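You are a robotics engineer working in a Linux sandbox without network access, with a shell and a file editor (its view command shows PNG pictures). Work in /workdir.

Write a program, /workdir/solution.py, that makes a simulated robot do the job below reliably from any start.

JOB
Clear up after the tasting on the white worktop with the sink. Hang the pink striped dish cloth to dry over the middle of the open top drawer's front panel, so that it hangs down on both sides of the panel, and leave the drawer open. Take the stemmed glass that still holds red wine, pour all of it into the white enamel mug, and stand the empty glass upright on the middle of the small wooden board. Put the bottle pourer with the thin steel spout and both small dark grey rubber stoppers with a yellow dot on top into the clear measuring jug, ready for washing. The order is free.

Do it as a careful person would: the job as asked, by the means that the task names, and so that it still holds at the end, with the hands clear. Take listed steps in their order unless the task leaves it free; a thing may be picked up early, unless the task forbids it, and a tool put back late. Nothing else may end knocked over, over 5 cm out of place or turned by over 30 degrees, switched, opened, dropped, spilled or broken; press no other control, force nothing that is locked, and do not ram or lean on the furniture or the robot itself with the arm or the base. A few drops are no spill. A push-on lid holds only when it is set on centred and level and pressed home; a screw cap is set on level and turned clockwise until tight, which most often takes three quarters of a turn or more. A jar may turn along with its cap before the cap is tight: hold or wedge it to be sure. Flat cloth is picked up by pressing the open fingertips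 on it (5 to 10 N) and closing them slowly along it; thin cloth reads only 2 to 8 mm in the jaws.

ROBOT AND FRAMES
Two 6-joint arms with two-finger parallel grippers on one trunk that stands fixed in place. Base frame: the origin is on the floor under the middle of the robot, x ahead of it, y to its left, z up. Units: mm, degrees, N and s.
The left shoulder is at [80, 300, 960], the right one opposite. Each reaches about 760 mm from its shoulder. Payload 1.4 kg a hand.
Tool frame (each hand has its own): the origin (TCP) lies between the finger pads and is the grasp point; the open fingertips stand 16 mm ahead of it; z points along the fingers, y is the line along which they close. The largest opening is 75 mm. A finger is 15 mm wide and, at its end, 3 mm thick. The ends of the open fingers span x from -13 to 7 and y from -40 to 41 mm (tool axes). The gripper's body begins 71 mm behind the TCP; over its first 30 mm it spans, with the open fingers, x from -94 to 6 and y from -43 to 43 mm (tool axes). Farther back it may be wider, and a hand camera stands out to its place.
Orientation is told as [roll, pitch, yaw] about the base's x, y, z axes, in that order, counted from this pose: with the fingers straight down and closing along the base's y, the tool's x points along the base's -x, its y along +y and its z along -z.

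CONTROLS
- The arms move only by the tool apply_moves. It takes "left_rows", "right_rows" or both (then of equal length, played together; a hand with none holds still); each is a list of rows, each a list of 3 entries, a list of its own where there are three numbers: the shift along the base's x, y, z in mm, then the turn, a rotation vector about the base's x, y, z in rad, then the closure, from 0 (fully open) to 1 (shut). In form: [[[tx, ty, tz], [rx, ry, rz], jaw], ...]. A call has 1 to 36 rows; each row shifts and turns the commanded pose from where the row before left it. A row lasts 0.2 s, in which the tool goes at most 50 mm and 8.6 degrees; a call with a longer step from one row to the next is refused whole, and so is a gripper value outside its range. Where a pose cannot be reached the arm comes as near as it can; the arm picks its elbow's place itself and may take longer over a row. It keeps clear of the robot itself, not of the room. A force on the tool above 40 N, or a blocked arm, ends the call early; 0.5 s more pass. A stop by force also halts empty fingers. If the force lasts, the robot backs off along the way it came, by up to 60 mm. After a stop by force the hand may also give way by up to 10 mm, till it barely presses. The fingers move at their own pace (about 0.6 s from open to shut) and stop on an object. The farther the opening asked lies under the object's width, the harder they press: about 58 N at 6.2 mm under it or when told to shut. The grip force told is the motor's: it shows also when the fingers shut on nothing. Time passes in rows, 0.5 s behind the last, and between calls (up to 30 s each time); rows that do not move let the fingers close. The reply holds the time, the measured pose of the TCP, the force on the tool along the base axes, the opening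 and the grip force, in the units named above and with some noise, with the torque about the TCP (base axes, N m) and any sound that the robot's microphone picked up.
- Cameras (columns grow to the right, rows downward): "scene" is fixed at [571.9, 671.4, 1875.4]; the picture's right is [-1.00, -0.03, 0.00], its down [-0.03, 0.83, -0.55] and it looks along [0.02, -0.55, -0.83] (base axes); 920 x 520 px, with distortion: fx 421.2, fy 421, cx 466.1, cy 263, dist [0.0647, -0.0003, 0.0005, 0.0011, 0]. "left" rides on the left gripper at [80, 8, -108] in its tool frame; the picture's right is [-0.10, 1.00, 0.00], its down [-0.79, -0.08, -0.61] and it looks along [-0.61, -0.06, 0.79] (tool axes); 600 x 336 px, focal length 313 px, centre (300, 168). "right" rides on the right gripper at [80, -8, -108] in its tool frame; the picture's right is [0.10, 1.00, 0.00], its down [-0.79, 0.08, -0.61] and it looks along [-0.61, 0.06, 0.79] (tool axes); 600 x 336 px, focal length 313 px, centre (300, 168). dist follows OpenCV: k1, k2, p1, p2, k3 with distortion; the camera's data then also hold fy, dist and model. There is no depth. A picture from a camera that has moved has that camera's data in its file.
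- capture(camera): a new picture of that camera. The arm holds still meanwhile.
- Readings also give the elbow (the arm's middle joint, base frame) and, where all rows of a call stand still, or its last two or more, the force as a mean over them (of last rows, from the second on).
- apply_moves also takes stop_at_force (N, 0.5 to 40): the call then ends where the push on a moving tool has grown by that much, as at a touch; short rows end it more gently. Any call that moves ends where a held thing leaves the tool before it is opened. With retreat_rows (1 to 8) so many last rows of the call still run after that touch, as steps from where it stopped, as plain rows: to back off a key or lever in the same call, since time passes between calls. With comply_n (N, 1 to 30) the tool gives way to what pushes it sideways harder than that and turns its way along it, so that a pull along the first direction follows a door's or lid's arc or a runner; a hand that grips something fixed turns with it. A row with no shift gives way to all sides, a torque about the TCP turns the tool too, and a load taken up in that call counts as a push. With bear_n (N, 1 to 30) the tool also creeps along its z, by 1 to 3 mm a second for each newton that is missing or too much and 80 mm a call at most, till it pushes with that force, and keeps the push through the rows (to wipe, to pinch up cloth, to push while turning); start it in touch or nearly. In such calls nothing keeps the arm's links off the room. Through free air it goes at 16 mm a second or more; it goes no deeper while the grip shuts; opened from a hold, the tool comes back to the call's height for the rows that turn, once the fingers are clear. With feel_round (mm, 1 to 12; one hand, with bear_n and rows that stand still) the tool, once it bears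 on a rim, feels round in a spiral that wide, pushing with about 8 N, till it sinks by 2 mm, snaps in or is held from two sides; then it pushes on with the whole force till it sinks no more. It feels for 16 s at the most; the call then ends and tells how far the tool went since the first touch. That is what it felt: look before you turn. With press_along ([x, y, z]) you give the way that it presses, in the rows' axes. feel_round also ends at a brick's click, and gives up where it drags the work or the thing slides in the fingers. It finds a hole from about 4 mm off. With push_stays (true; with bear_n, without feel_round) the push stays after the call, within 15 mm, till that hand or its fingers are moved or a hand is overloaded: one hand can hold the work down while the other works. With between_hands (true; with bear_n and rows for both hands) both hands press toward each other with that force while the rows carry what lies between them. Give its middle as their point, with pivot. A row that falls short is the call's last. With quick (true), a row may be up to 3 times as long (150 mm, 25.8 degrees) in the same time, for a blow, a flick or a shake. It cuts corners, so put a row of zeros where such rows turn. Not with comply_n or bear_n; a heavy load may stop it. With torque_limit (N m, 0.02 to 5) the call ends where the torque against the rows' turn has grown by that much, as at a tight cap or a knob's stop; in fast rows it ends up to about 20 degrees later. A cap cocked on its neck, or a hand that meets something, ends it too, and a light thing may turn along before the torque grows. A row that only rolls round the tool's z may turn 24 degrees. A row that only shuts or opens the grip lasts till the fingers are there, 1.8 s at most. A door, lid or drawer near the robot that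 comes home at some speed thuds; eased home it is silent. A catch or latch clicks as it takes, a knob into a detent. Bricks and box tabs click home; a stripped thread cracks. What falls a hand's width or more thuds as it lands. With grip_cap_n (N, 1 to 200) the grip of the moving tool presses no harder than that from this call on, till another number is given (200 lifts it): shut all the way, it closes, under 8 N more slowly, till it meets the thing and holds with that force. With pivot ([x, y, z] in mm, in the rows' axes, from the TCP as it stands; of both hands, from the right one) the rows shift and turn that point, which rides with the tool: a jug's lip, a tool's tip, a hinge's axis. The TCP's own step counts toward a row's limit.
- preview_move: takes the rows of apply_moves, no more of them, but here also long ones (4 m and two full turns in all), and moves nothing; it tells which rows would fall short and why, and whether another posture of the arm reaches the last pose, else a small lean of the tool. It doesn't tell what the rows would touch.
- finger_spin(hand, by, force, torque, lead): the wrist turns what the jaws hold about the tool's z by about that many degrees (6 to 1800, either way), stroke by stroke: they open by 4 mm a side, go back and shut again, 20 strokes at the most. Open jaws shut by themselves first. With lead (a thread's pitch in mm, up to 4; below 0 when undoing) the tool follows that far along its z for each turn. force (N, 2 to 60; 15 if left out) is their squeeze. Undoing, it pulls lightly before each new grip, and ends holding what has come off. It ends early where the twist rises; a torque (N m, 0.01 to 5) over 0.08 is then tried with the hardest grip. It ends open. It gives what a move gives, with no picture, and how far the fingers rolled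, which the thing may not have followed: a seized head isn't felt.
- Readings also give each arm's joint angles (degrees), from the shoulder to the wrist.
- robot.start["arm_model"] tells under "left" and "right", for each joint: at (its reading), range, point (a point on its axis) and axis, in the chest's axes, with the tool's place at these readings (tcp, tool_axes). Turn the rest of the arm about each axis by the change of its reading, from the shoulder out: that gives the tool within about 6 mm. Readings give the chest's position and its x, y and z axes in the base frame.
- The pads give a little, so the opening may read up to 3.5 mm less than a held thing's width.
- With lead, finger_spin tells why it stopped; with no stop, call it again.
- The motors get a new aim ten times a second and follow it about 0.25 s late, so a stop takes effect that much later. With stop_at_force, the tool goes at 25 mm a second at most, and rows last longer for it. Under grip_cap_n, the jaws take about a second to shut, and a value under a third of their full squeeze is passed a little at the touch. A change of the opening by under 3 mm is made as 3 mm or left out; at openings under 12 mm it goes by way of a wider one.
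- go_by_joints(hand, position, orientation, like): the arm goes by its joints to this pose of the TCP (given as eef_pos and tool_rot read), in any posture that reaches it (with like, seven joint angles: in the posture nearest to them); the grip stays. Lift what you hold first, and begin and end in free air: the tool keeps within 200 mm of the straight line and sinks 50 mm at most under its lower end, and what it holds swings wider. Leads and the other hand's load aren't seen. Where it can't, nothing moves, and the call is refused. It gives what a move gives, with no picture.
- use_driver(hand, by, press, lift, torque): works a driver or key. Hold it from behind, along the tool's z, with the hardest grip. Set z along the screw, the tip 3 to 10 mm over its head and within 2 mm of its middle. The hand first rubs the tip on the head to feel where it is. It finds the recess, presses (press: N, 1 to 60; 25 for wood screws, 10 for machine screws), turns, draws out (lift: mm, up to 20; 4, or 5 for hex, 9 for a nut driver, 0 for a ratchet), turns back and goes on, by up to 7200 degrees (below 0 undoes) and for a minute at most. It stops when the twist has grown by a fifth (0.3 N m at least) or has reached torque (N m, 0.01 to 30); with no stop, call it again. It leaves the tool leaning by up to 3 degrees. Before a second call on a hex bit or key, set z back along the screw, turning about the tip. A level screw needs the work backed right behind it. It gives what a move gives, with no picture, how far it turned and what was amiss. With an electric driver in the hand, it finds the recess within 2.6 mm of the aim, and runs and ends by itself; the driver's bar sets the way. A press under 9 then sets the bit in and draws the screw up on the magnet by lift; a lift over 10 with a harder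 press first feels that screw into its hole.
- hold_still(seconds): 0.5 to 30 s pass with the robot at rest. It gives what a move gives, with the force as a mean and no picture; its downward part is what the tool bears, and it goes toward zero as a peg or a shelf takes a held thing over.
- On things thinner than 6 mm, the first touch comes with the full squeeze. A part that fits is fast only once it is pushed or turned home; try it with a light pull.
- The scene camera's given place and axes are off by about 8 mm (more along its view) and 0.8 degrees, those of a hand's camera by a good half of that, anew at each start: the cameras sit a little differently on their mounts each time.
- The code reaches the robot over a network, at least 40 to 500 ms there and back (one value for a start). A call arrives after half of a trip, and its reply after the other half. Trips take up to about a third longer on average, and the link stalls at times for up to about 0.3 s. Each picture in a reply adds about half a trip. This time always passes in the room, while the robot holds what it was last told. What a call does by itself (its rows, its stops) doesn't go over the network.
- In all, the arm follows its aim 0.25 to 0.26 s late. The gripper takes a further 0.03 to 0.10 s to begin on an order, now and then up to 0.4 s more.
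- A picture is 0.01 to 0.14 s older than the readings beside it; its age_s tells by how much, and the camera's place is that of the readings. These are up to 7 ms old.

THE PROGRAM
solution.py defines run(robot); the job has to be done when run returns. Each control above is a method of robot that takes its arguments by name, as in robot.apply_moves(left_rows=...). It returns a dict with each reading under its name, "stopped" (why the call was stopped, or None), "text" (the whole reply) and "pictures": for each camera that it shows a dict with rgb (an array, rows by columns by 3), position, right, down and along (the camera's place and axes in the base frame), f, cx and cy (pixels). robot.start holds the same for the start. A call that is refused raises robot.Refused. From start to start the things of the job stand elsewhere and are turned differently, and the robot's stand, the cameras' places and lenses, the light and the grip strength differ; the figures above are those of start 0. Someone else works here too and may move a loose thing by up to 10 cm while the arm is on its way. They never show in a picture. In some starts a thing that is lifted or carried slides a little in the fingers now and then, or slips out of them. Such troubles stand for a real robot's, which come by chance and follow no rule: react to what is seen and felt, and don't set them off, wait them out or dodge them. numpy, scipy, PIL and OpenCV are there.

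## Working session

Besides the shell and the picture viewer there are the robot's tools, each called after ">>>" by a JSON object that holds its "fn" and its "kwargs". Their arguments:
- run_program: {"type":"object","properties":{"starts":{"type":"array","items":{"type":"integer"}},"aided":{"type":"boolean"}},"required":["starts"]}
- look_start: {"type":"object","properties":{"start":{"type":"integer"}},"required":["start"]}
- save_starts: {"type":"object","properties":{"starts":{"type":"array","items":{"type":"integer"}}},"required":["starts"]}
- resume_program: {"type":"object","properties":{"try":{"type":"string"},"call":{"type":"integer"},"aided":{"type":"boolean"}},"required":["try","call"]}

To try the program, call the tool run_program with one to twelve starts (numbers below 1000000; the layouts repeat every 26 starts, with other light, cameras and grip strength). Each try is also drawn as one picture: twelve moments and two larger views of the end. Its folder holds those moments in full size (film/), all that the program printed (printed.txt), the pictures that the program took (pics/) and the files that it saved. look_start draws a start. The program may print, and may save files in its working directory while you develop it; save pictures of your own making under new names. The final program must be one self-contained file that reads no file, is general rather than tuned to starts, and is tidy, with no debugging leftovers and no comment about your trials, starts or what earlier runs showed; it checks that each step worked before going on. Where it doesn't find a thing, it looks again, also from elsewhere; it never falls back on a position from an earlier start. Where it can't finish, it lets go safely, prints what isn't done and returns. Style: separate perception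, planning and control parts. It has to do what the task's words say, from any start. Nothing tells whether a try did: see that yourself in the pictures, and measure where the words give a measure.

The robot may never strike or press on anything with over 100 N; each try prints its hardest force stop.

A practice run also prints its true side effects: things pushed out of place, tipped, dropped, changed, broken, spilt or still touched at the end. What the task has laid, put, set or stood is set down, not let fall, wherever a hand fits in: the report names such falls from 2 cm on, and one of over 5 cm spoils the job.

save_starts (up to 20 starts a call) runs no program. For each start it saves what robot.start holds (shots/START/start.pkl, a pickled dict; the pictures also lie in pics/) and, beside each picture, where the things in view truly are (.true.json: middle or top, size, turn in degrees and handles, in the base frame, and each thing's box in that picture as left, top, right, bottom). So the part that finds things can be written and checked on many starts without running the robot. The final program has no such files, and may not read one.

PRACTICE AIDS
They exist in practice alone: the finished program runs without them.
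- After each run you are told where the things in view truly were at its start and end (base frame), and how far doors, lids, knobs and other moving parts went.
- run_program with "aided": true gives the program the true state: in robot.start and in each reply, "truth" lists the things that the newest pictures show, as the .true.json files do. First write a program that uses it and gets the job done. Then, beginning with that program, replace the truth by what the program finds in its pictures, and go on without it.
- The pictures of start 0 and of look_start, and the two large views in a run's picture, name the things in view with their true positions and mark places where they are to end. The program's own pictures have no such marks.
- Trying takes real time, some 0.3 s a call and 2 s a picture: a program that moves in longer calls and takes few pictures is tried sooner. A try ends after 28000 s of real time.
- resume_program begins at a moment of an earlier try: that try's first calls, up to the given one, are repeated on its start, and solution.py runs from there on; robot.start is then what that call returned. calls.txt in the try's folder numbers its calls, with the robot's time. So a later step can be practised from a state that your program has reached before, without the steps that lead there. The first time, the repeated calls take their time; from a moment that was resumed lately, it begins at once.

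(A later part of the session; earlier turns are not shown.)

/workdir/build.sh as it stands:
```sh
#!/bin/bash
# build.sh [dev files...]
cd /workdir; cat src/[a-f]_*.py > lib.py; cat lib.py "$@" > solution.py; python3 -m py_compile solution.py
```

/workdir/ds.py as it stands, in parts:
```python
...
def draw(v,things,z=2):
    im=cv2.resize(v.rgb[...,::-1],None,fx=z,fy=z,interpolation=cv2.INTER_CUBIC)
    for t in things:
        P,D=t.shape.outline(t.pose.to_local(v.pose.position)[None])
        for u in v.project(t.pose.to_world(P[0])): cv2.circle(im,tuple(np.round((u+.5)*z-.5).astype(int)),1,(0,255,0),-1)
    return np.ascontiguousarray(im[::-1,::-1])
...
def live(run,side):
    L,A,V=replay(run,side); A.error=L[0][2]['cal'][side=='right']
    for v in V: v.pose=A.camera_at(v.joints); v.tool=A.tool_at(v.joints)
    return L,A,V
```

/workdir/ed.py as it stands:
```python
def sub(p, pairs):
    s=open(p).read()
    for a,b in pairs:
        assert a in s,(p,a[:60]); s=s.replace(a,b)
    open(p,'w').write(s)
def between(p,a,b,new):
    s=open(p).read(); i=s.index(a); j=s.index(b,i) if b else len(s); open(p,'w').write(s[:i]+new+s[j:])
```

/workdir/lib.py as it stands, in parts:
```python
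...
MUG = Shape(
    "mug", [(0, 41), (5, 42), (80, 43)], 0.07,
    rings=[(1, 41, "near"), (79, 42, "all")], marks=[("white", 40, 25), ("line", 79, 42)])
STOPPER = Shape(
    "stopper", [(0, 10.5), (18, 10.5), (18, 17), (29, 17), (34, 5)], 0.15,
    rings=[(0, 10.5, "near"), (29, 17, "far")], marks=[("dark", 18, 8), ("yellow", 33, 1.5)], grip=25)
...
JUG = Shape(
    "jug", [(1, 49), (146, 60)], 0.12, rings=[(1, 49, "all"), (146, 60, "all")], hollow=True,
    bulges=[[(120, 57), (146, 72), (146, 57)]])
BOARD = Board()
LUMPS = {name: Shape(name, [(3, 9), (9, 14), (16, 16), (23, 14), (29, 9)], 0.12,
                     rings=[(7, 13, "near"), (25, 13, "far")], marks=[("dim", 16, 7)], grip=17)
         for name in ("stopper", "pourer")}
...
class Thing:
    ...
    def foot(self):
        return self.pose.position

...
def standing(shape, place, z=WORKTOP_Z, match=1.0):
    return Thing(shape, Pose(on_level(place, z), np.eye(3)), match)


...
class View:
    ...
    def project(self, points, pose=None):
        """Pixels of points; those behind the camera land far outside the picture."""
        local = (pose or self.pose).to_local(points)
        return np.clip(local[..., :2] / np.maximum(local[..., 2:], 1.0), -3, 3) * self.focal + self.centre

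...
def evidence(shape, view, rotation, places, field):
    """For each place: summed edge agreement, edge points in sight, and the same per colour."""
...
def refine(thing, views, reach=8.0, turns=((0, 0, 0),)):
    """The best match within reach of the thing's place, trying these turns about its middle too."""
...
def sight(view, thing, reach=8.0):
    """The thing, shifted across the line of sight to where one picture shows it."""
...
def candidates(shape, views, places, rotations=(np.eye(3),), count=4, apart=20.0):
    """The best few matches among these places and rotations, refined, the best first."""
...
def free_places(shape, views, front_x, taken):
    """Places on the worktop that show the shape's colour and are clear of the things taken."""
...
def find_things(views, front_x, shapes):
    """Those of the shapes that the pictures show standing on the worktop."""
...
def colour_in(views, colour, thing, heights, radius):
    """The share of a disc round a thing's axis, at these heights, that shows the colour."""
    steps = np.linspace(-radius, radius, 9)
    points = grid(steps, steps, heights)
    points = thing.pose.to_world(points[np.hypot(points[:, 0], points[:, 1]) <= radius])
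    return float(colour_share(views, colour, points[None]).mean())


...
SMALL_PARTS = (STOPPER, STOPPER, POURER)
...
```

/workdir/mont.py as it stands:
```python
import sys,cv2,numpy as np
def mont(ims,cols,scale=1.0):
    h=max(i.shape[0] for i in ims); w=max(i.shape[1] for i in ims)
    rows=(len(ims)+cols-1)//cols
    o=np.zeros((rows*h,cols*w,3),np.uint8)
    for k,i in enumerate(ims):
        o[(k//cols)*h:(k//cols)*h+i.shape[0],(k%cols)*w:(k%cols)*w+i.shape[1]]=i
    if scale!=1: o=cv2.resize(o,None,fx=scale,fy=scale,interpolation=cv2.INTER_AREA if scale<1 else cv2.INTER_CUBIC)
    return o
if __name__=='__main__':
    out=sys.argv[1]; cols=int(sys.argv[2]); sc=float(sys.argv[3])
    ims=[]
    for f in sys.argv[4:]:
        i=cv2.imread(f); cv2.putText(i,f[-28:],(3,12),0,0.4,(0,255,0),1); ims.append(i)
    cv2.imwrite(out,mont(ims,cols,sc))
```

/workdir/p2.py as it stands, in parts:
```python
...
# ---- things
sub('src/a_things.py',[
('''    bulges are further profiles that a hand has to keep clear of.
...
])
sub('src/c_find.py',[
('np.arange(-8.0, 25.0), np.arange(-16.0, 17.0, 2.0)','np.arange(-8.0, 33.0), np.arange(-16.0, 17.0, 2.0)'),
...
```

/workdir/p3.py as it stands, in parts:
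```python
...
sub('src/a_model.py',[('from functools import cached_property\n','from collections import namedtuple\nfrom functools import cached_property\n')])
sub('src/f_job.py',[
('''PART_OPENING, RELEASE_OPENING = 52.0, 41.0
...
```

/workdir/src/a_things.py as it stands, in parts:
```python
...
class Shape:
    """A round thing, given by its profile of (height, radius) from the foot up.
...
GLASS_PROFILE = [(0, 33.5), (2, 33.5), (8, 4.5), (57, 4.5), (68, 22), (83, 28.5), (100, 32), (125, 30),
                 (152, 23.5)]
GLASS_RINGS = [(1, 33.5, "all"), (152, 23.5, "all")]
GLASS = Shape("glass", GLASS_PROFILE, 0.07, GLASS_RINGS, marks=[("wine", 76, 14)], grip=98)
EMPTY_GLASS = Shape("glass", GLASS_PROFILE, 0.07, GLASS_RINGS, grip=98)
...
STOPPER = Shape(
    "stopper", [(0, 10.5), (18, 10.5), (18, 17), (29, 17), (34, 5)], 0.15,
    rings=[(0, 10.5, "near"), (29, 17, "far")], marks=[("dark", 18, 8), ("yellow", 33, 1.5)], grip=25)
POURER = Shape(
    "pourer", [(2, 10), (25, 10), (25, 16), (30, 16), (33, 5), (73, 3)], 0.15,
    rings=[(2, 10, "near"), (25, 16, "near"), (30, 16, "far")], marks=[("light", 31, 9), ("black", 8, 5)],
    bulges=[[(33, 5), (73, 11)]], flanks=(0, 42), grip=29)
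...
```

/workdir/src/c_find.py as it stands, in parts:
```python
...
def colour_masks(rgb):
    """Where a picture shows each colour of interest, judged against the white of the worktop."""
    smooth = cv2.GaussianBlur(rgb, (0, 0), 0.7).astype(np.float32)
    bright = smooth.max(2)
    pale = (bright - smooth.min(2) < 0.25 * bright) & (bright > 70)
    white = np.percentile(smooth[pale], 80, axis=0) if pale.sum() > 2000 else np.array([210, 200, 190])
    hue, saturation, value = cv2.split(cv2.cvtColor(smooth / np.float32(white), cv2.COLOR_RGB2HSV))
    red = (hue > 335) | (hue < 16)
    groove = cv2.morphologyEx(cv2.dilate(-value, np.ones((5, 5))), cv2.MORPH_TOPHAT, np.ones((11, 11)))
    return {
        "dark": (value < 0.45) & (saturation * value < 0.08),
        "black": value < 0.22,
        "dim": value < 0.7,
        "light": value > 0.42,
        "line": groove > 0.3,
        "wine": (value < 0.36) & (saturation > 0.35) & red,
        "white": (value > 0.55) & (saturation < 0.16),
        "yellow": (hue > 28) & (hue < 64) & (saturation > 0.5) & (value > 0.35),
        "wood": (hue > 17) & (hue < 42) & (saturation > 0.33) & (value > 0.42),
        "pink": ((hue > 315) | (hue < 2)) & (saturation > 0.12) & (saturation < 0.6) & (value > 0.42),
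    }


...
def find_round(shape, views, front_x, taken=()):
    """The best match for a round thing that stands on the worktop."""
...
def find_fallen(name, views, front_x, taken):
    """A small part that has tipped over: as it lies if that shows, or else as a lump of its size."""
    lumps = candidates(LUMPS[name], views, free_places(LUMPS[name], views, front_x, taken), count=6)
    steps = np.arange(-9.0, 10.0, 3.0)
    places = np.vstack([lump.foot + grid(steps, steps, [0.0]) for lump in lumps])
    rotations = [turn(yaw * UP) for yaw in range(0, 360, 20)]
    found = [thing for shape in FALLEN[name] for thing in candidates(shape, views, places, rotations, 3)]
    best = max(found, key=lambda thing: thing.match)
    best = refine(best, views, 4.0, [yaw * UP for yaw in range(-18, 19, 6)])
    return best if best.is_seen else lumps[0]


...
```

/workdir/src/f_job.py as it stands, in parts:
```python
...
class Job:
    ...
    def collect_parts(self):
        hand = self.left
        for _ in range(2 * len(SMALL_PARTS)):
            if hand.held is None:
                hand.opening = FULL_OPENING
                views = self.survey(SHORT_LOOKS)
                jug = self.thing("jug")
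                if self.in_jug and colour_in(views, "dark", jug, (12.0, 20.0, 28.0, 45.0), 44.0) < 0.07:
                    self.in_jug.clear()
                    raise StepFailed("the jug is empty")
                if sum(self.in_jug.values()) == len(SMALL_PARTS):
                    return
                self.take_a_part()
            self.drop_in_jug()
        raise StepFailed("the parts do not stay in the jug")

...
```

```bash
cd /workdir; cat > e36.py <<'E'
from ds import *
def comps(shape,views,place):
    total=sum(evidence(shape,v,np.eye(3),place[None],'sharp') for v in views)
    return np.round((total[:,0]/np.maximum(total[:,1]+0.04*len(views),0.6))[:,0],2).tolist(),np.round(total[0,1,0],2)
for run,c,n,p in (('021_start307',121,4,(673,157)),('021_start307',113,6,(673,157)),('021_start305',167,4,(668,207))):
    L,A,V=live('runs/'+run,'left'); W=[v for v in V if v.call<=c][-n:]
    s=refine(standing(STOPPER,p),W); print(run,s.foot,s.match,comps(STOPPER,W,s.foot))
    for v in W: print('   ',v.call,comps(STOPPER,[v],s.foot),sight(v,s).foot-s.foot, round(sight(v,s).match,2))
    if c==121:
        ims=[]
        for v in W:
            u=v.project(s.middle); x=int(np.clip(u[0]-40,0,520)); y=int(np.clip(u[1]-40,0,256))
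            ims.append(draw(v,[s],4)[::-1,::-1][4*y:4*y+320,4*x:4*x+320][::-1,::-1])
        cv2.imwrite('v/a.png',mont(ims,4))
for run,specs in (('018_start230',((181,200),(228,246))),('021_start307',((144,155),(197,206),(268,280)))):
    L,A,V=live('runs/'+run,'left')
    for a,b in specs:
        W=[v for v in V if a<=v.call<=b]; things=find_things(W,577.,[JUG,MUG,BOARD]+list(SMALL_PARTS)); S=LUMPS['stopper']
        print(run,[(t.foot[:2].round().tolist(),round(float(t.match),2),round(colour_in(W,'white',t,(0.,),40.),2)) for t in candidates(S,W,free_places(S,W,577.,things),count=4)])
E
timeout 570 python3 -u e36.py
```

```text
021_start307 [672.3 157.  910. ] 0.16612575604075344 ([0.3, 0.92, 0.25], np.float64(3.69))
    115 ([0.36, 0.96, 0.0], np.float64(1.0)) [ 1.3  1.9 -0.3] 0.27
    117 ([0.42, 0.83, 0.34], np.float64(1.0)) [-0.   0.5 -0.6] 0.36
    119 ([0.12, 0.94, 0.0], np.float64(0.69)) [-0.3 -2.3  2.2] 0.16
    121 ([0.25, 0.96, 0.41], np.float64(1.0)) [-0.3 -1.1 -0.1] 0.2
021_start307 [673.  155.7 910. ] 0.16678879304664612 ([0.29, 0.86, 0.27], np.float64(5.83))
    103 ([0.35, 0.64, 0.0], np.float64(0.83)) [1.  0.4 1.5] 0.12
    105 ([0.3, 0.94, 0.09], np.float64(1.0)) [ 0.7  1.5 -0.8] 0.38
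    107 ([0.41, 0.74, 0.0], np.float64(1.0)) [-0.5  1.1 -2.3] 0.34
    109 ([0.28, 0.96, 0.59], np.float64(1.0)) [-0.8 -1.5 -0.5] 0.38
    111 ([0.28, 0.96, 0.32], np.float64(1.0)) [-0.1 -0.6 -0. ] 0.18
    113 ([0.15, 0.93, 0.61], np.float64(1.0)) [ 0.1 -2.3 -0.3] 0.27
021_start305 [668. 207. 910.] 0.23447039845899745 ([0.44, 0.8, 0.24], np.float64(3.81))
    161 ([0.49, 0.8, 0.18], np.float64(1.0)) [ 0.1  1.1 -1.2] 0.37
    163 ([0.45, 0.64, 0.16], np.float64(1.0)) [-1.3 -0.1 -2.6] 0.34
    165 ([0.31, 0.96, 0.0], np.float64(0.81)) [-0.9 -1.5 -1.7] 0.35
    167 ([0.47, 0.8, 0.62], np.float64(1.0)) [ 0.3 -0.1  0.5] 0.46
018_start230 [([619.0, 314.0], 0.15, 0.68), ([706.0, 356.0], 0.09, 0.66), ([709.0, 320.0], 0.08, 0.6), ([621.0, 108.0], 0.07, 0.47)]
018_start230 [([627.0, 358.0], 0.24, 0.7), ([634.0, 350.0], 0.19, 0.64), ([710.0, 320.0], 0.09, 0.52), ([671.0, 272.0], 0.08, 0.88)]
021_start307 [([711.0, 570.0], 0.11, 0.17), ([750.0, 600.0], 0.1, 0.09), ([711.0, 595.0], 0.1, 0.12), ([714.0, 534.0], 0.1, 0.34)]
021_start307 [([712.0, 595.0], 0.13, 0.13), ([718.0, 262.0], 0.13, 0.64), ([709.0, 569.0], 0.1, 0.21), ([897.0, 262.0], 0.1, 0.45)]
021_start307 [([721.0, 261.0], 0.13, 0.58), ([710.0, 278.0], 0.11, 0.68), ([710.0, 560.0], 0.09, 0.26), ([772.0, 563.0], 0.09, 0.25)]
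```

View /workdir/v/a.png

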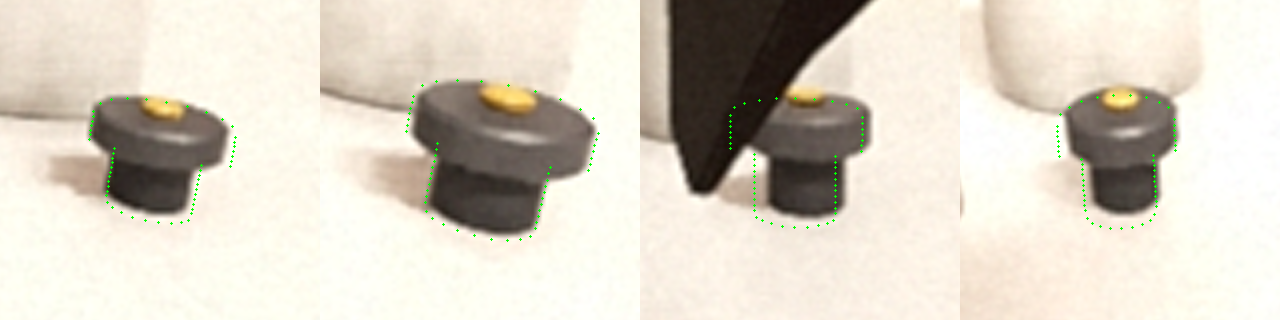

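```bash
cd /workdir; python3 - <<'E'
from ed import *
sub('src/a_things.py',[('GLASS = Shape("glass", GLASS_PROFILE, 0.07, GLASS_RINGS, marks=[("wine", 76, 14)], grip=98)','GLASS = Shape("glass", GLASS_PROFILE, 0.06, GLASS_RINGS, marks=[("wine", 69, 8)], grip=98)'),
('(34, 5)], 0.15,','(34, 5)], 0.12,'),('(73, 3)], 0.15,','(73, 3)], 0.12,')])
sub('src/c_find.py',[('(hue < 64) & (saturation > 0.5)','(hue < 64) & (saturation > 0.38)'),
('''    return best if best.is_seen else lumps[0]
''','''    loose = [lump for lump in lumps if colour_in(views, "white", lump, (0.0,), 40.0) > 0.45]
    return best if best.is_seen or not loose else loose[0]
''')])
sub('src/f_job.py',[('colour_in(views, "dark", jug, (12.0, 20.0, 28.0, 45.0), 44.0) < 0.07','colour_in(views, "dim", jug, (10.0, 18.0, 26.0), 36.0) < 0.2')])
E
./build.sh; cat > e37.py <<'E'
from ds import *
def best_false(shape,W,fx,things):
    t=find_round(shape,W,fx,things); return f'{t.match:.2f}'
for run in sys.argv[1:]:
    L,A,V=live(run,'left'); D=[l for l in open(run+'/detail.txt')]
    fx=float([l for l in D if 'get_bearings' in l][0].split()[2])
    S=[int(l.split()[0][1:]) for l in D if ' survey ' in l]
    for W,shapes in [(V[:7],[JUG,MUG,BOARD,GLASS])]+[([v for v in V if v.call<=c][-4:],[JUG,MUG,BOARD]) for c in (S[-3],S[-1])]:
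        things=find_things(W,fx,shapes+list(SMALL_PARTS))
        print(run[-3:],' '.join(f'{t.shape.name[:2]}{t.match:.2f}' for t in things),'| false',*[best_false(s,W,fx,things) for s in (STOPPER,POURER)],end='  ||  ')
    print()
E
(timeout 570 python3 -u e37.py runs/021_start30[0-4] > /tmp/o1 &) ; timeout 560 python3 -u e37.py runs/021_start30[5-9]; sleep 10; cat /tmp/o1
```

```text
305 ju0.21 mu0.15 bo0.43 gl0.14 st0.42 st0.40 po0.30 | false 0.03 0.03  ||  305 ju0.18 mu0.22 bo0.45 st0.43 po0.32 | false 0.03 0.05  ||  305 ju0.19 mu0.22 bo0.45 st0.43 po0.32 | false 0.03 0.02  ||  
306 ju0.21 mu0.16 bo0.43 gl0.15 st0.43 st0.38 po0.28 | false 0.02 0.02  ||  306 ju0.21 mu0.21 bo0.44 st0.41 po0.31 | false 0.01 0.06  ||  306 ju0.18 mu0.21 bo0.45 | false 0.01 0.06  ||  
307 ju0.20 mu0.11 bo0.43 gl0.13 st0.37 st0.36 po0.28 | false 0.02 0.03  ||  307 ju0.19 mu0.19 bo0.44 | false 0.02 0.05  ||  307 ju0.18 mu0.17 bo0.44 | false 0.02 0.05  ||  
308 ju0.17 mu0.13 bo0.42 gl0.13 st0.34 st0.32 po0.23 | false 0.02 0.05  ||  308 ju0.19 mu0.21 bo0.42 st0.36 po0.28 | false 0.01 0.05  ||  308 ju0.20 mu0.20 bo0.42 | false 0.01 0.06  ||  
309 ju0.21 mu0.13 bo0.39 gl0.17 st0.39 st0.37 po0.27 | false 0.01 0.05  ||  309 ju0.21 mu0.20 bo0.38 st0.35 po0.30 | false 0.01 0.07  ||  309 ju0.16 mu0.21 bo0.40 | false 0.01 0.07  ||  
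300 ju0.18 mu0.13 bo0.43 gl0.14 st0.39 st0.36 po0.26 | false 0.01 0.05  ||  300 ju0.21 mu0.18 bo0.43 st0.41 po0.31 | false 0.01 0.04  ||  300 ju0.19 mu0.19 bo0.43 | false 0.01 0.06  ||  
301 ju0.22 mu0.15 bo0.43 gl0.15 st0.39 st0.38 po0.30 | false 0.02 0.06  ||  301 ju0.22 mu0.21 bo0.42 st0.39 po0.32 | false 0.02 0.06  ||  301 ju0.20 mu0.21 bo0.41 | false 0.02 0.06  ||  
302 ju0.20 mu0.13 bo0.43 gl0.15 st0.38 st0.35 po0.26 | false 0.01 0.05  ||  302 ju0.20 mu0.19 bo0.45 st0.41 po0.32 | false 0.01 0.03  ||  302 ju0.20 mu0.21 bo0.45 | false 0.01 0.04  ||  
303 ju0.20 mu0.13 bo0.43 gl0.12 st0.40 st0.37 po0.29 | false 0.01 0.05  ||  303 ju0.21 mu0.19 bo0.42 st0.40 po0.33 | false 0.02 0.02  ||  303 ju0.19 mu0.18 bo0.42 | false 0.02 0.03  ||  
304 ju0.22 mu0.14 bo0.38 gl0.15 st0.40 st0.38 po0.26 | false 0.02 0.04  ||  304 ju0.21 mu0.21 bo0.42 st0.43 po0.30 | false 0.01 0.03  ||  304 ju0.19 mu0.21 bo0.41 | false 0.01 0.04  ||  
```

```bash
cd /workdir; ./build.sh src/dev_log.py x5.py x7.py
```

```text
(no output)
```

>>> {"fn": "run_program", "kwargs": {"starts": [230,231,233,305,234,235], "aided": true}}

```text
start 230: the program ran to its end; ended at 885 s after 334 calls; force stops 0; side effects: none; picture: runs/023_start230/film.png
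truly, at the start (base frame, mm): dish cloth middle [721.0, -199.0, 911.0], its own corners [[563.0, -354.0, 907.0], [865.0, -357.0, 911.0], [873.0, -53.0, 911.0], [571.0, -51.0, 910.0]], 100% lying open; used tasting glass middle [650.0, 200.0, 986.0], turned 0.0 degrees; enamel mug middle [785.0, 190.0, 950.0], turned 0.0 degrees; wooden box lid middle [658.0, 42.0, 915.0], turned 91.0 degrees; vacuum stopper middle [610.0, 280.0, 927.0], turned 0.0 degrees; measuring jug middle [626.0, 475.0, 984.0], turned 90.0 degrees; vacuum stopper middle [610.0, 340.0, 927.0], turned 0.0 degrees; bottle pourer middle [687.0, 310.0, 948.0], turned 0.0 degrees; top drawer middle [674.0, -209.0, 787.0], slid to 150.0 (shut 0.0, open 475.0); opened wine bottle middle [355.0, -665.0, 1030.0], turned 180.0 degrees; opened wine bottle middle [245.0, -665.0, 1030.0], turned 180.0 degrees
truly, at the end (base frame, mm): dish cloth middle [470.0, -217.0, 821.0], its own corners [[419.0, -343.0, 737.0], [535.0, -323.0, 768.0], [550.0, -184.0, 768.0], [428.0, -137.0, 781.0]], 29% lying open; used tasting glass middle [657.0, 41.0, 996.0], turned -14.0 degrees; enamel mug middle [785.0, 190.0, 950.0], turned 0.0 degrees; wooden box lid middle [658.0, 42.0, 915.0], turned 91.0 degrees; vacuum stopper middle [639.0, 443.0, 931.0], turned 64.0 degrees; measuring jug middle [634.0, 481.0, 984.0], turned 80.0 degrees; vacuum stopper middle [630.0, 495.0, 931.0], turned 5.0 degrees; bottle pourer middle [628.0, 471.0, 934.0], turned -125.0 degrees; opened wine bottle middle [355.0, -665.0, 1030.0], turned 180.0 degrees; opened wine bottle middle [245.0, -665.0, 1030.0], turned 180.0 degrees; top drawer middle [674.0, -209.0, 787.0], slid to 150.0 (shut 0.0, open 475.0)
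truly, parts that move: top drawer slides from 0 (shut) to 475 (open) mm: 150 at the start, 150 to 150 on the way, 150 at the end; kettle switch turns from 0 (shut) to 14 (open) degrees: 0 at the start, 0 to 0 on the way, 0 at the end; spray bottle trigger turns from 0 (shut) to 20 (open) degrees: -0 at the start, -0 to -0 on the way, -0 at the end; tap spout turns from 0 (shut) to 60 (open) degrees: 0 at the start, 0 to 0 on the way, 0 at the end
fake cloth at row 26 of 36
fake glass rows 4
Trouble: the glass slipped in the fingers.
  [note] 137 heard: thud
fake pourer 4 7
Trouble: the pourer slipped in the fingers.
  [note] 195 heard: thud, thud
Trouble: the stopper slipped in the fingers.
Trouble: a small part was not found.
Trouble: a small part was not found.
Trouble: the stopper is no longer where it was found.
Trouble: the pourer is no longer where it was found.
['putting the pourer and the stoppers into the jug']

start 231: the program ran to its end; ended at 581 s after 259 calls; force stops 0; side effects: none; picture: runs/023_start231/film.png
truly, at the start (base frame, mm): dish cloth middle [721.0, -199.0, 911.0], its own corners [[563.0, -354.0, 907.0], [865.0, -357.0, 911.0], [873.0, -53.0, 911.0], [571.0, -51.0, 910.0]], 100% lying open; used tasting glass middle [650.0, 200.0, 986.0], turned 0.0 degrees; enamel mug middle [785.0, 190.0, 950.0], turned 0.0 degrees; wooden box lid middle [636.0, 53.0, 915.0], turned -74.0 degrees; vacuum stopper middle [610.0, 280.0, 927.0], turned 0.0 degrees; measuring jug middle [626.0, 475.0, 984.0], turned 90.0 degrees; vacuum stopper middle [610.0, 340.0, 927.0], turned 0.0 degrees; bottle pourer middle [687.0, 310.0, 948.0], turned 0.0 degrees; top drawer middle [674.0, -209.0, 787.0], slid to 150.0 (shut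 0.0, open 475.0); opened wine bottle middle [355.0, -665.0, 1030.0], turned 180.0 degrees; opened wine bottle middle [245.0, -665.0, 1030.0], turned 180.0 degrees
truly, at the end (base frame, mm): dish cloth middle [467.0, -212.0, 863.0], its own corners [[519.0, -270.0, 811.0], [521.0, -226.0, 869.0], [552.0, -188.0, 864.0], [513.0, -183.0, 780.0]], 19% lying open; used tasting glass middle [639.0, 49.0, 996.0], turned -14.0 degrees; enamel mug middle [785.0, 190.0, 950.0], turned 0.0 degrees; wooden box lid middle [636.0, 53.0, 915.0], turned -74.0 degrees; vacuum stopper middle [654.0, 452.0, 932.0], turned 94.0 degrees; measuring jug middle [626.0, 475.0, 984.0], turned 90.0 degrees; vacuum stopper middle [641.0, 484.0, 932.0], turned 87.0 degrees; bottle pourer middle [613.0, 444.0, 934.0], turned -137.0 degrees; opened wine bottle middle [355.0, -665.0, 1030.0], turned 180.0 degrees; opened wine bottle middle [245.0, -665.0, 1030.0], turned 180.0 degrees; top drawer middle [674.0, -209.0, 787.0], slid to 150.0 (shut 0.0, open 475.0)
truly, parts that move: top drawer slides from 0 (shut) to 475 (open) mm: 150 at the start, 150 to 150 on the way, 150 at the end; kettle switch turns from 0 (shut) to 14 (open) degrees: 0 at the start, 0 to 0 on the way, 0 at the end; spray bottle trigger turns from 0 (shut) to 20 (open) degrees: -0 at the start, -0 to -0 on the way, -0 at the end; tap spout turns from 0 (shut) to 60 (open) degrees: 0 at the start, 0 to 0 on the way, 0 at the end; tap lever turns from 0 (shut) to 40 (open) degrees: 0 at the start, 0 to 0 on the way, 0 at the end
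fake cloth at row 13 of 36
Trouble: the cloth does not hang over the middle of the panel.
fake glass rows 2
Trouble: the glass slipped in the fingers.
  [note] 167 heard: thud
fake pourer 3 7
Trouble: the pourer slipped in the fingers.
[]

start 233: the program ran to its end; ended at 528 s after 237 calls; force stops 0; side effects: none; picture: runs/023_start233/film.png
truly, at the start (base frame, mm): dish cloth middle [721.0, -199.0, 911.0], its own corners [[563.0, -354.0, 907.0], [865.0, -357.0, 911.0], [873.0, -53.0, 911.0], [571.0, -51.0, 910.0]], 100% lying open; used tasting glass middle [650.0, 200.0, 986.0], turned 0.0 degrees; enamel mug middle [785.0, 190.0, 950.0], turned 0.0 degrees; wooden box lid middle [697.0, 21.0, 915.0], turned -14.0 degrees; vacuum stopper middle [610.0, 280.0, 927.0], turned 0.0 degrees; measuring jug middle [626.0, 475.0, 984.0], turned 90.0 degrees; vacuum stopper middle [610.0, 340.0, 927.0], turned 0.0 degrees; bottle pourer middle [687.0, 310.0, 948.0], turned 0.0 degrees; top drawer middle [674.0, -209.0, 787.0], slid to 150.0 (shut 0.0, open 475.0); opened wine bottle middle [355.0, -665.0, 1030.0], turned 180.0 degrees; opened wine bottle middle [245.0, -665.0, 1030.0], turned 180.0 degrees
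truly, at the end (base frame, mm): dish cloth middle [461.0, -200.0, 849.0], its own corners [[500.0, -180.0, 862.0], [505.0, -289.0, 795.0], [518.0, -152.0, 783.0], [493.0, -205.0, 873.0]], 21% lying open; used tasting glass middle [703.0, 18.0, 996.0], turned -14.0 degrees; enamel mug middle [785.0, 190.0, 950.0], turned 0.0 degrees; wooden box lid middle [697.0, 21.0, 915.0], turned -14.0 degrees; vacuum stopper middle [639.0, 483.0, 932.0], turned -79.0 degrees; measuring jug middle [626.0, 474.0, 984.0], turned 90.0 degrees; vacuum stopper middle [603.0, 449.0, 931.0], turned -135.0 degrees; bottle pourer middle [636.0, 448.0, 934.0], turned -124.0 degrees; opened wine bottle middle [355.0, -665.0, 1030.0], turned 180.0 degrees; opened wine bottle middle [245.0, -665.0, 1030.0], turned 180.0 degrees; top drawer middle [674.0, -209.0, 787.0], slid to 150.0 (shut 0.0, open 475.0)
truly, parts that move: top drawer slides from 0 (shut) to 475 (open) mm: 150 at the start, 150 to 150 on the way, 150 at the end; kettle switch turns from 0 (shut) to 14 (open) degrees: 0 at the start, 0 to 0 on the way, 0 at the end; spray bottle trigger turns from 0 (shut) to 20 (open) degrees: -0 at the start, -0 to -0 on the way, -0 at the end; tap spout turns from 0 (shut) to 60 (open) degrees: 0 at the start, 0 to 0 on the way, 0 at the end
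fake cloth at row 7 of 36
Trouble: the cloth does not hang over the middle of the panel.
fake glass rows 4
Trouble: the glass slipped in the fingers.
fake stopper 5 7
Trouble: the stopper slipped in the fingers.
  [note] 181 heard: thud
  [note] 225 heard: thud
[]

start 305: the program ran to its end; ended at 552 s after 280 calls; force stops 0; side effects: none; picture: runs/023_start305/film.png
truly, at the start (base frame, mm): dish cloth middle [721.0, -199.0, 911.0], its own corners [[563.0, -354.0, 907.0], [865.0, -357.0, 911.0], [873.0, -53.0, 911.0], [571.0, -51.0, 910.0]], 100% lying open; used tasting glass middle [650.0, 200.0, 986.0], turned 0.0 degrees; enamel mug middle [785.0, 190.0, 950.0], turned 0.0 degrees; wooden box lid middle [696.0, 40.0, 915.0], turned -13.0 degrees; vacuum stopper middle [610.0, 280.0, 927.0], turned 0.0 degrees; measuring jug middle [626.0, 475.0, 984.0], turned 90.0 degrees; vacuum stopper middle [610.0, 340.0, 927.0], turned 0.0 degrees; bottle pourer middle [687.0, 310.0, 948.0], turned 0.0 degrees; top drawer middle [674.0, -209.0, 787.0], slid to 150.0 (shut 0.0, open 475.0); opened wine bottle middle [355.0, -665.0, 1030.0], turned 180.0 degrees; opened wine bottle middle [245.0, -665.0, 1030.0], turned 180.0 degrees
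truly, at the end (base frame, mm): dish cloth middle [458.0, -206.0, 853.0], its own corners [[502.0, -257.0, 853.0], [527.0, -231.0, 827.0], [516.0, -165.0, 802.0], [501.0, -186.0, 860.0]], 18% lying open; used tasting glass middle [696.0, 41.0, 996.0], turned -16.0 degrees; enamel mug middle [785.0, 190.0, 950.0], turned 0.0 degrees; wooden box lid middle [696.0, 40.0, 915.0], turned -12.0 degrees; vacuum stopper middle [654.0, 470.0, 932.0], turned -13.0 degrees; measuring jug middle [626.0, 475.0, 984.0], turned 90.0 degrees; vacuum stopper middle [602.0, 450.0, 936.0], turned -145.0 degrees; bottle pourer middle [625.0, 426.0, 950.0], turned 23.0 degrees; opened wine bottle middle [355.0, -665.0, 1030.0], turned 180.0 degrees; opened wine bottle middle [245.0, -665.0, 1030.0], turned 180.0 degrees; top drawer middle [674.0, -209.0, 787.0], slid to 150.0 (shut 0.0, open 475.0)
truly, parts that move: top drawer slides from 0 (shut) to 475 (open) mm: 150 at the start, 150 to 150 on the way, 150 at the end; kettle switch turns from 0 (shut) to 14 (open) degrees: 0 at the start, 0 to 0 on the way, 0 at the end; spray bottle trigger turns from 0 (shut) to 20 (open) degrees: -0 at the start, -0 to -0 on the way, -0 at the end; tap spout turns from 0 (shut) to 60 (open) degrees: 0 at the start, 0 to 0 on the way, 0 at the end
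fake cloth at row 9 of 36
Trouble: the cloth does not hang over the middle of the panel.
fake glass rows 3
Trouble: the glass slipped in the fingers.
  [stopped] 108 stopped in row 7 (left hand): the held thing left the tool; the commanded pose is now the measured one
Trouble: the glass slipped in the fingers.
  [note] 192 heard: thud
fake stopper 3 7
Trouble: the stopper slipped in the fingers.
[]

start 234: the program ran to its end; ended at 480 s after 239 calls; force stops 0; side effects: none; picture: runs/023_start234/film.png
truly, at the start (base frame, mm): dish cloth middle [721.0, -199.0, 911.0], its own corners [[563.0, -354.0, 907.0], [865.0, -357.0, 911.0], [873.0, -53.0, 911.0], [571.0, -51.0, 910.0]], 100% lying open; used tasting glass middle [650.0, 200.0, 986.0], turned 0.0 degrees; enamel mug middle [785.0, 190.0, 950.0], turned 0.0 degrees; wooden box lid middle [717.0, 27.0, 915.0], turned 168.0 degrees; vacuum stopper middle [610.0, 280.0, 927.0], turned 0.0 degrees; measuring jug middle [626.0, 475.0, 984.0], turned 90.0 degrees; vacuum stopper middle [610.0, 340.0, 927.0], turned 0.0 degrees; bottle pourer middle [687.0, 310.0, 948.0], turned 0.0 degrees; top drawer middle [674.0, -209.0, 787.0], slid to 150.0 (shut 0.0, open 475.0); opened wine bottle middle [355.0, -665.0, 1030.0], turned 180.0 degrees; opened wine bottle middle [245.0, -665.0, 1030.0], turned 180.0 degrees
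truly, at the end (base frame, mm): dish cloth middle [463.0, -211.0, 823.0], its own corners [[420.0, -327.0, 708.0], [513.0, -316.0, 778.0], [543.0, -145.0, 768.0], [458.0, -149.0, 805.0]], 29% lying open; used tasting glass middle [716.0, 26.0, 996.0], turned -13.0 degrees; enamel mug middle [785.0, 190.0, 950.0], turned 0.0 degrees; wooden box lid middle [717.0, 27.0, 915.0], turned 168.0 degrees; vacuum stopper middle [641.0, 434.0, 932.0], turned 100.0 degrees; measuring jug middle [626.0, 475.0, 984.0], turned 90.0 degrees; vacuum stopper middle [654.0, 462.0, 935.0], turned -132.0 degrees; bottle pourer middle [631.0, 474.0, 934.0], turned -44.0 degrees; opened wine bottle middle [355.0, -665.0, 1030.0], turned 180.0 degrees; opened wine bottle middle [245.0, -665.0, 1030.0], turned 180.0 degrees; top drawer middle [674.0, -209.0, 787.0], slid to 150.0 (shut 0.0, open 475.0)
truly, parts that move: top drawer slides from 0 (shut) to 475 (open) mm: 150 at the start, 150 to 150 on the way, 150 at the end; kettle switch turns from 0 (shut) to 14 (open) degrees: 0 at the start, 0 to 0 on the way, 0 at the end; spray bottle trigger turns from 0 (shut) to 20 (open) degrees: -0 at the start, -0 to -0 on the way, -0 at the end; tap spout turns from 0 (shut) to 60 (open) degrees: 0 at the start, 0 to 0 on the way, 0 at the end
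fake cloth at row 25 of 36
fake glass rows 2
Trouble: the glass slipped in the fingers.
fake stopper 3 7
Trouble: the stopper slipped in the fingers.
  [note] 180 heard: thud
[]

start 235: the program ran to its end; ended at 852 s after 355 calls; force stops 0; side effects: vacuum stopper on the floor; picture: runs/023_start235/film.png
truly, at the start (base frame, mm): dish cloth middle [721.0, -199.0, 911.0], its own corners [[563.0, -354.0, 907.0], [865.0, -357.0, 911.0], [873.0, -53.0, 911.0], [571.0, -51.0, 910.0]], 100% lying open; used tasting glass middle [650.0, 200.0, 986.0], turned 0.0 degrees; enamel mug middle [785.0, 190.0, 950.0], turned 0.0 degrees; wooden box lid middle [649.0, 60.0, 915.0], turned 176.0 degrees; vacuum stopper middle [610.0, 280.0, 927.0], turned 0.0 degrees; measuring jug middle [626.0, 475.0, 984.0], turned 90.0 degrees; vacuum stopper middle [610.0, 340.0, 927.0], turned 0.0 degrees; bottle pourer middle [687.0, 310.0, 948.0], turned 0.0 degrees; top drawer middle [674.0, -209.0, 787.0], slid to 150.0 (shut 0.0, open 475.0); opened wine bottle middle [355.0, -665.0, 1030.0], turned 180.0 degrees; opened wine bottle middle [245.0, -665.0, 1030.0], turned 180.0 degrees
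truly, at the end (base frame, mm): dish cloth middle [459.0, -202.0, 840.0], its own corners [[482.0, -198.0, 879.0], [517.0, -277.0, 777.0], [512.0, -189.0, 768.0], [477.0, -162.0, 879.0]], 20% lying open; used tasting glass middle [646.0, 60.0, 996.0], turned -16.0 degrees; enamel mug middle [785.0, 190.0, 950.0], turned 0.0 degrees; wooden box lid middle [649.0, 60.0, 915.0], turned 176.0 degrees; measuring jug middle [626.0, 475.0, 984.0], turned 90.0 degrees; vacuum stopper middle [637.0, 485.0, 931.0], turned -50.0 degrees; bottle pourer middle [620.0, 433.0, 946.0], turned 6.0 degrees; opened wine bottle middle [355.0, -665.0, 1030.0], turned 180.0 degrees; opened wine bottle middle [245.0, -665.0, 1030.0], turned 180.0 degrees; top drawer middle [674.0, -209.0, 787.0], slid to 150.0 (shut 0.0, open 475.0)
truly, parts that move: top drawer slides from 0 (shut) to 475 (open) mm: 150 at the start, 150 to 150 on the way, 150 at the end; kettle switch turns from 0 (shut) to 14 (open) degrees: 0 at the start, 0 to 0 on the way, 0 at the end; second drawer slides from 0 (shut) to 475 (open) mm: 0 at the start, 0 to 0 on the way, 0 at the end; spray bottle trigger turns from 0 (shut) to 20 (open) degrees: -0 at the start, -0 to -0 on the way, -0 at the end; tap spout turns from 0 (shut) to 60 (open) degrees: 0 at the start, 0 to 0 on the way, 0 at the end
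fake cloth at row 5 of 36
Trouble: the cloth does not hang over the middle of the panel.
fake glass rows 4
Trouble: the glass slipped in the fingers.
fake stopper 3 7
  [note] 159 heard: thud, thud, thud
Trouble: the stopper slipped in the fingers.
  [note] 201 heard: thud
Trouble: the stopper is no longer where it was found.
Trouble: the stopper is no longer where it was found.
Trouble: a small part was not found.
Trouble: no free way within reach to the stopper.
Trouble: no free way within reach to the stopper.
['putting the pourer and the stoppers into the jug']
```

```bash
cd /workdir; for s in 230 235; do echo == $s; awk '{n=substr($1,2)+0} n>138' runs/023_start$s/detail.txt | sed -E 's/(glass|mug|board)\[[^]]*\][0-9.]+ //g; s/ 910\.//g' | cut -c1-200; done; grep hanging runs/023_*/detail.txt | cut -c10-; python3 mont.py v/a.png 2 0.9 $(for s in 231 235; do ls runs/023_start$s/film/* | tail -2; done) ; ls runs/023_start231/film
```

```text
== 230
 #147 survey jug[629. 459.]0.21 stopper[611. 341.]0.39 pourer[687. 311.]0.33
 #150 sight pourer [0.1 2.6 0.2] 0.27
 #152 set_opening 30.8 err [0.3 0.7 2.5]
 #155 set_opening 52.4 err [-1.7  0.5 -2. ]
 #167 survey jug[630. 460.]0.24 stopper[611. 340.]0.36 pourer[638. 317.]0.13
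 #183 survey jug[629. 461.]0.21 stopper[611. 341.]0.31
 #185 sight stopper [ 0.2 -0.7 -1.8] 0.38
 #187 set_opening 31.0 err [2.2 0.4 2.8]
 #190 is_in_place jug True
 #197 set_opening 52.1 err [ -3.9  -1.5 -16.4]
 #217 survey jug[637. 467.]0.19 board[659.  44.]0.39
 #233 survey jug[636. 467.]0.19 board[658.  44.]0.40
 #253 survey jug[636. 467.]0.18 board[659.  44.]0.38
 #269 survey jug[635. 467.]0.19 board[658.  45.]0.40
 #289 survey jug[636. 467.]0.18 board[659.  44.]0.38
 #297 survey jug[637. 468.]0.19 stopper[708. 321.]0.14 pourer[670. 546.]0.13
 #300 sight stopper [ -0.6 -11.3  -9.5] 0.14
 #320 survey jug[636. 467.]0.19 board[659.  44.]0.39
 #328 survey jug[637. 467.]0.19 stopper[796. 324.]0.13 pourer[707. 321.]0.12
 #331 sight pourer [ -0.6 -11.2  -9.5] 0.12
== 235
 #139 is_in_place board True
 #142 set_opening 75.1 err [-0.9 -0.3  2.9]
 #153 survey jug[627. 460.]0.21 stopper[611. 279.]0.41 stopper[611. 339.]0.41 pourer[689. 309.]0.32
 #156 sight stopper [-0.9  3.4 -0.6] 0.40
 #158 set_opening 23.2 err [ 2.8 -0.6  1.8]
 #162 set_opening 51.8 err [-0.5 -2.1  2.7]
 #174 survey jug[628. 460.]0.25 stopper[611. 340.]0.41 pourer[688. 310.]0.29 stopper[673. 314.]0.13
 #190 survey jug[630. 460.]0.22 stopper[611. 340.]0.42 pourer[687. 309.]0.30
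 #192 sight pourer [0.  0.9 0.1] 0.26
 #194 set_opening 30.8 err [ 1.  -1.9  3. ]
 #197 is_in_place jug True
 #201 set_opening 40.8 err [ 0.6 -0.5 -4.1]
 #220 survey jug[629. 460.]0.21 stopper[611. 340.]0.43
 #222 sight stopper [-0.6  0.7 -0.8] 0.45
 #224 set_opening 22.7 err [ 1.  -0.7  1. ]
 #227 is_in_place jug True
 #233 set_opening 40.5 err [-0.3  0.8 -6.5]
 #244 survey jug[629. 458.]0.20 stopper[710. 320.]0.13
 #246 sight stopper [ -0.3 -11.6  -6.1] 0.08
 #258 survey jug[630. 459.]0.23 stopper[ 603. -142. ]0.13
 #266 survey jug[629. 460.]0.20 stopper[709. 319.]0.12
 #268 sight stopper [ -0.6 -11.3  -9.5] 0.10
 #288 survey jug[630. 460.]0.19 board[648.  60.]0.40
 #304 survey jug[631. 460.]0.20 board[645.  61.]0.43
 #324 survey jug[630. 460.]0.19 board[648.  59.]0.39
 #332 survey jug[630. 460.]0.20 stopper[879. 299.]0.12
 #344 survey jug[629. 461.]0.21 stopper[ 603. -143. ]0.12
 #352 survey jug[628. 459.]0.19 stopper[649. 491.]0.26(tilt 71 yaw 46)
start230/detail.txt: #49 hanging_cloth (158.0, -16.960000000000036)
start231/detail.txt: #49 hanging_cloth (0.0, 0.0)
start231/detail.txt: #74 hanging_cloth (66.0, -0.5199999999999996)
start233/detail.txt: #51 hanging_cloth (0.0, 0.0)
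start233/detail.txt: #70 hanging_cloth (94.0, -14.0)
start234/detail.txt: #51 hanging_cloth (190.0, -18.0)
start235/detail.txt: #50 hanging_cloth (0.0, 0.0)
start235/detail.txt: #69 hanging_cloth (142.0, -14.0)
start305/detail.txt: #49 hanging_cloth (0.0, 0.0)
start305/detail.txt: #74 hanging_cloth (98.0, -2.0)
00_0s.png
01_24s.png
02_62s.png
03_87s.png
04_120s.png
05_158s.png
06_191s.png
07_244s.png
08_307s.png
09_384s.png
10_478s.png
11_581s.png
```

```bash
cd /workdir && ls && wc -l src/*.py && cat build.sh
```

```text
__pycache__
build.sh
calls.py
ds.py
e1.py
e10.py
e11.py
e12.py
e13.py
e14.py
e15.py
e16.py
e17.py
e18.py
e19.py
e2.py
e20.py
e21.py
e22.py
e23.py
e24.py
e25.py
e26.py
e27.py
e28.py
e29.py
e3.py
e30.py
e31.py
e32.py
e33.py
e34.py
e35.py
e36.py
e37.py
e4.py
e5.py
e6.py
e7.py
e8.py
e9.py
ed.py
gt.py
gt2.py
head.py
kin.py
lagq.py
lib.py
mont.py
p1.py
p2.py
p3.py
pics
rp.py
runs
shots
slides.py
solution.py
src
src_bak_013
start0
t1.py
t2.py
t3.py
t4.py
t5.py
t6.py
tab.py
v
wid.py
x1.py
x2.py
x3.py
x4.py
x5.py
x6.py
x7.py
x8.py
  202 src/a_model.py
  227 src/a_things.py
  166 src/b_view.py
  308 src/c_find.py
  277 src/d_plan.py
   34 src/dev_log.py
  186 src/e_ctrl.py
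  393 src/f_job.py
 1793 total
#!/bin/bash
# build.sh [dev files...]
cd /workdir; cat src/[a-f]_*.py > lib.py; cat lib.py "$@" > solution.py; python3 -m py_compile solution.py
```

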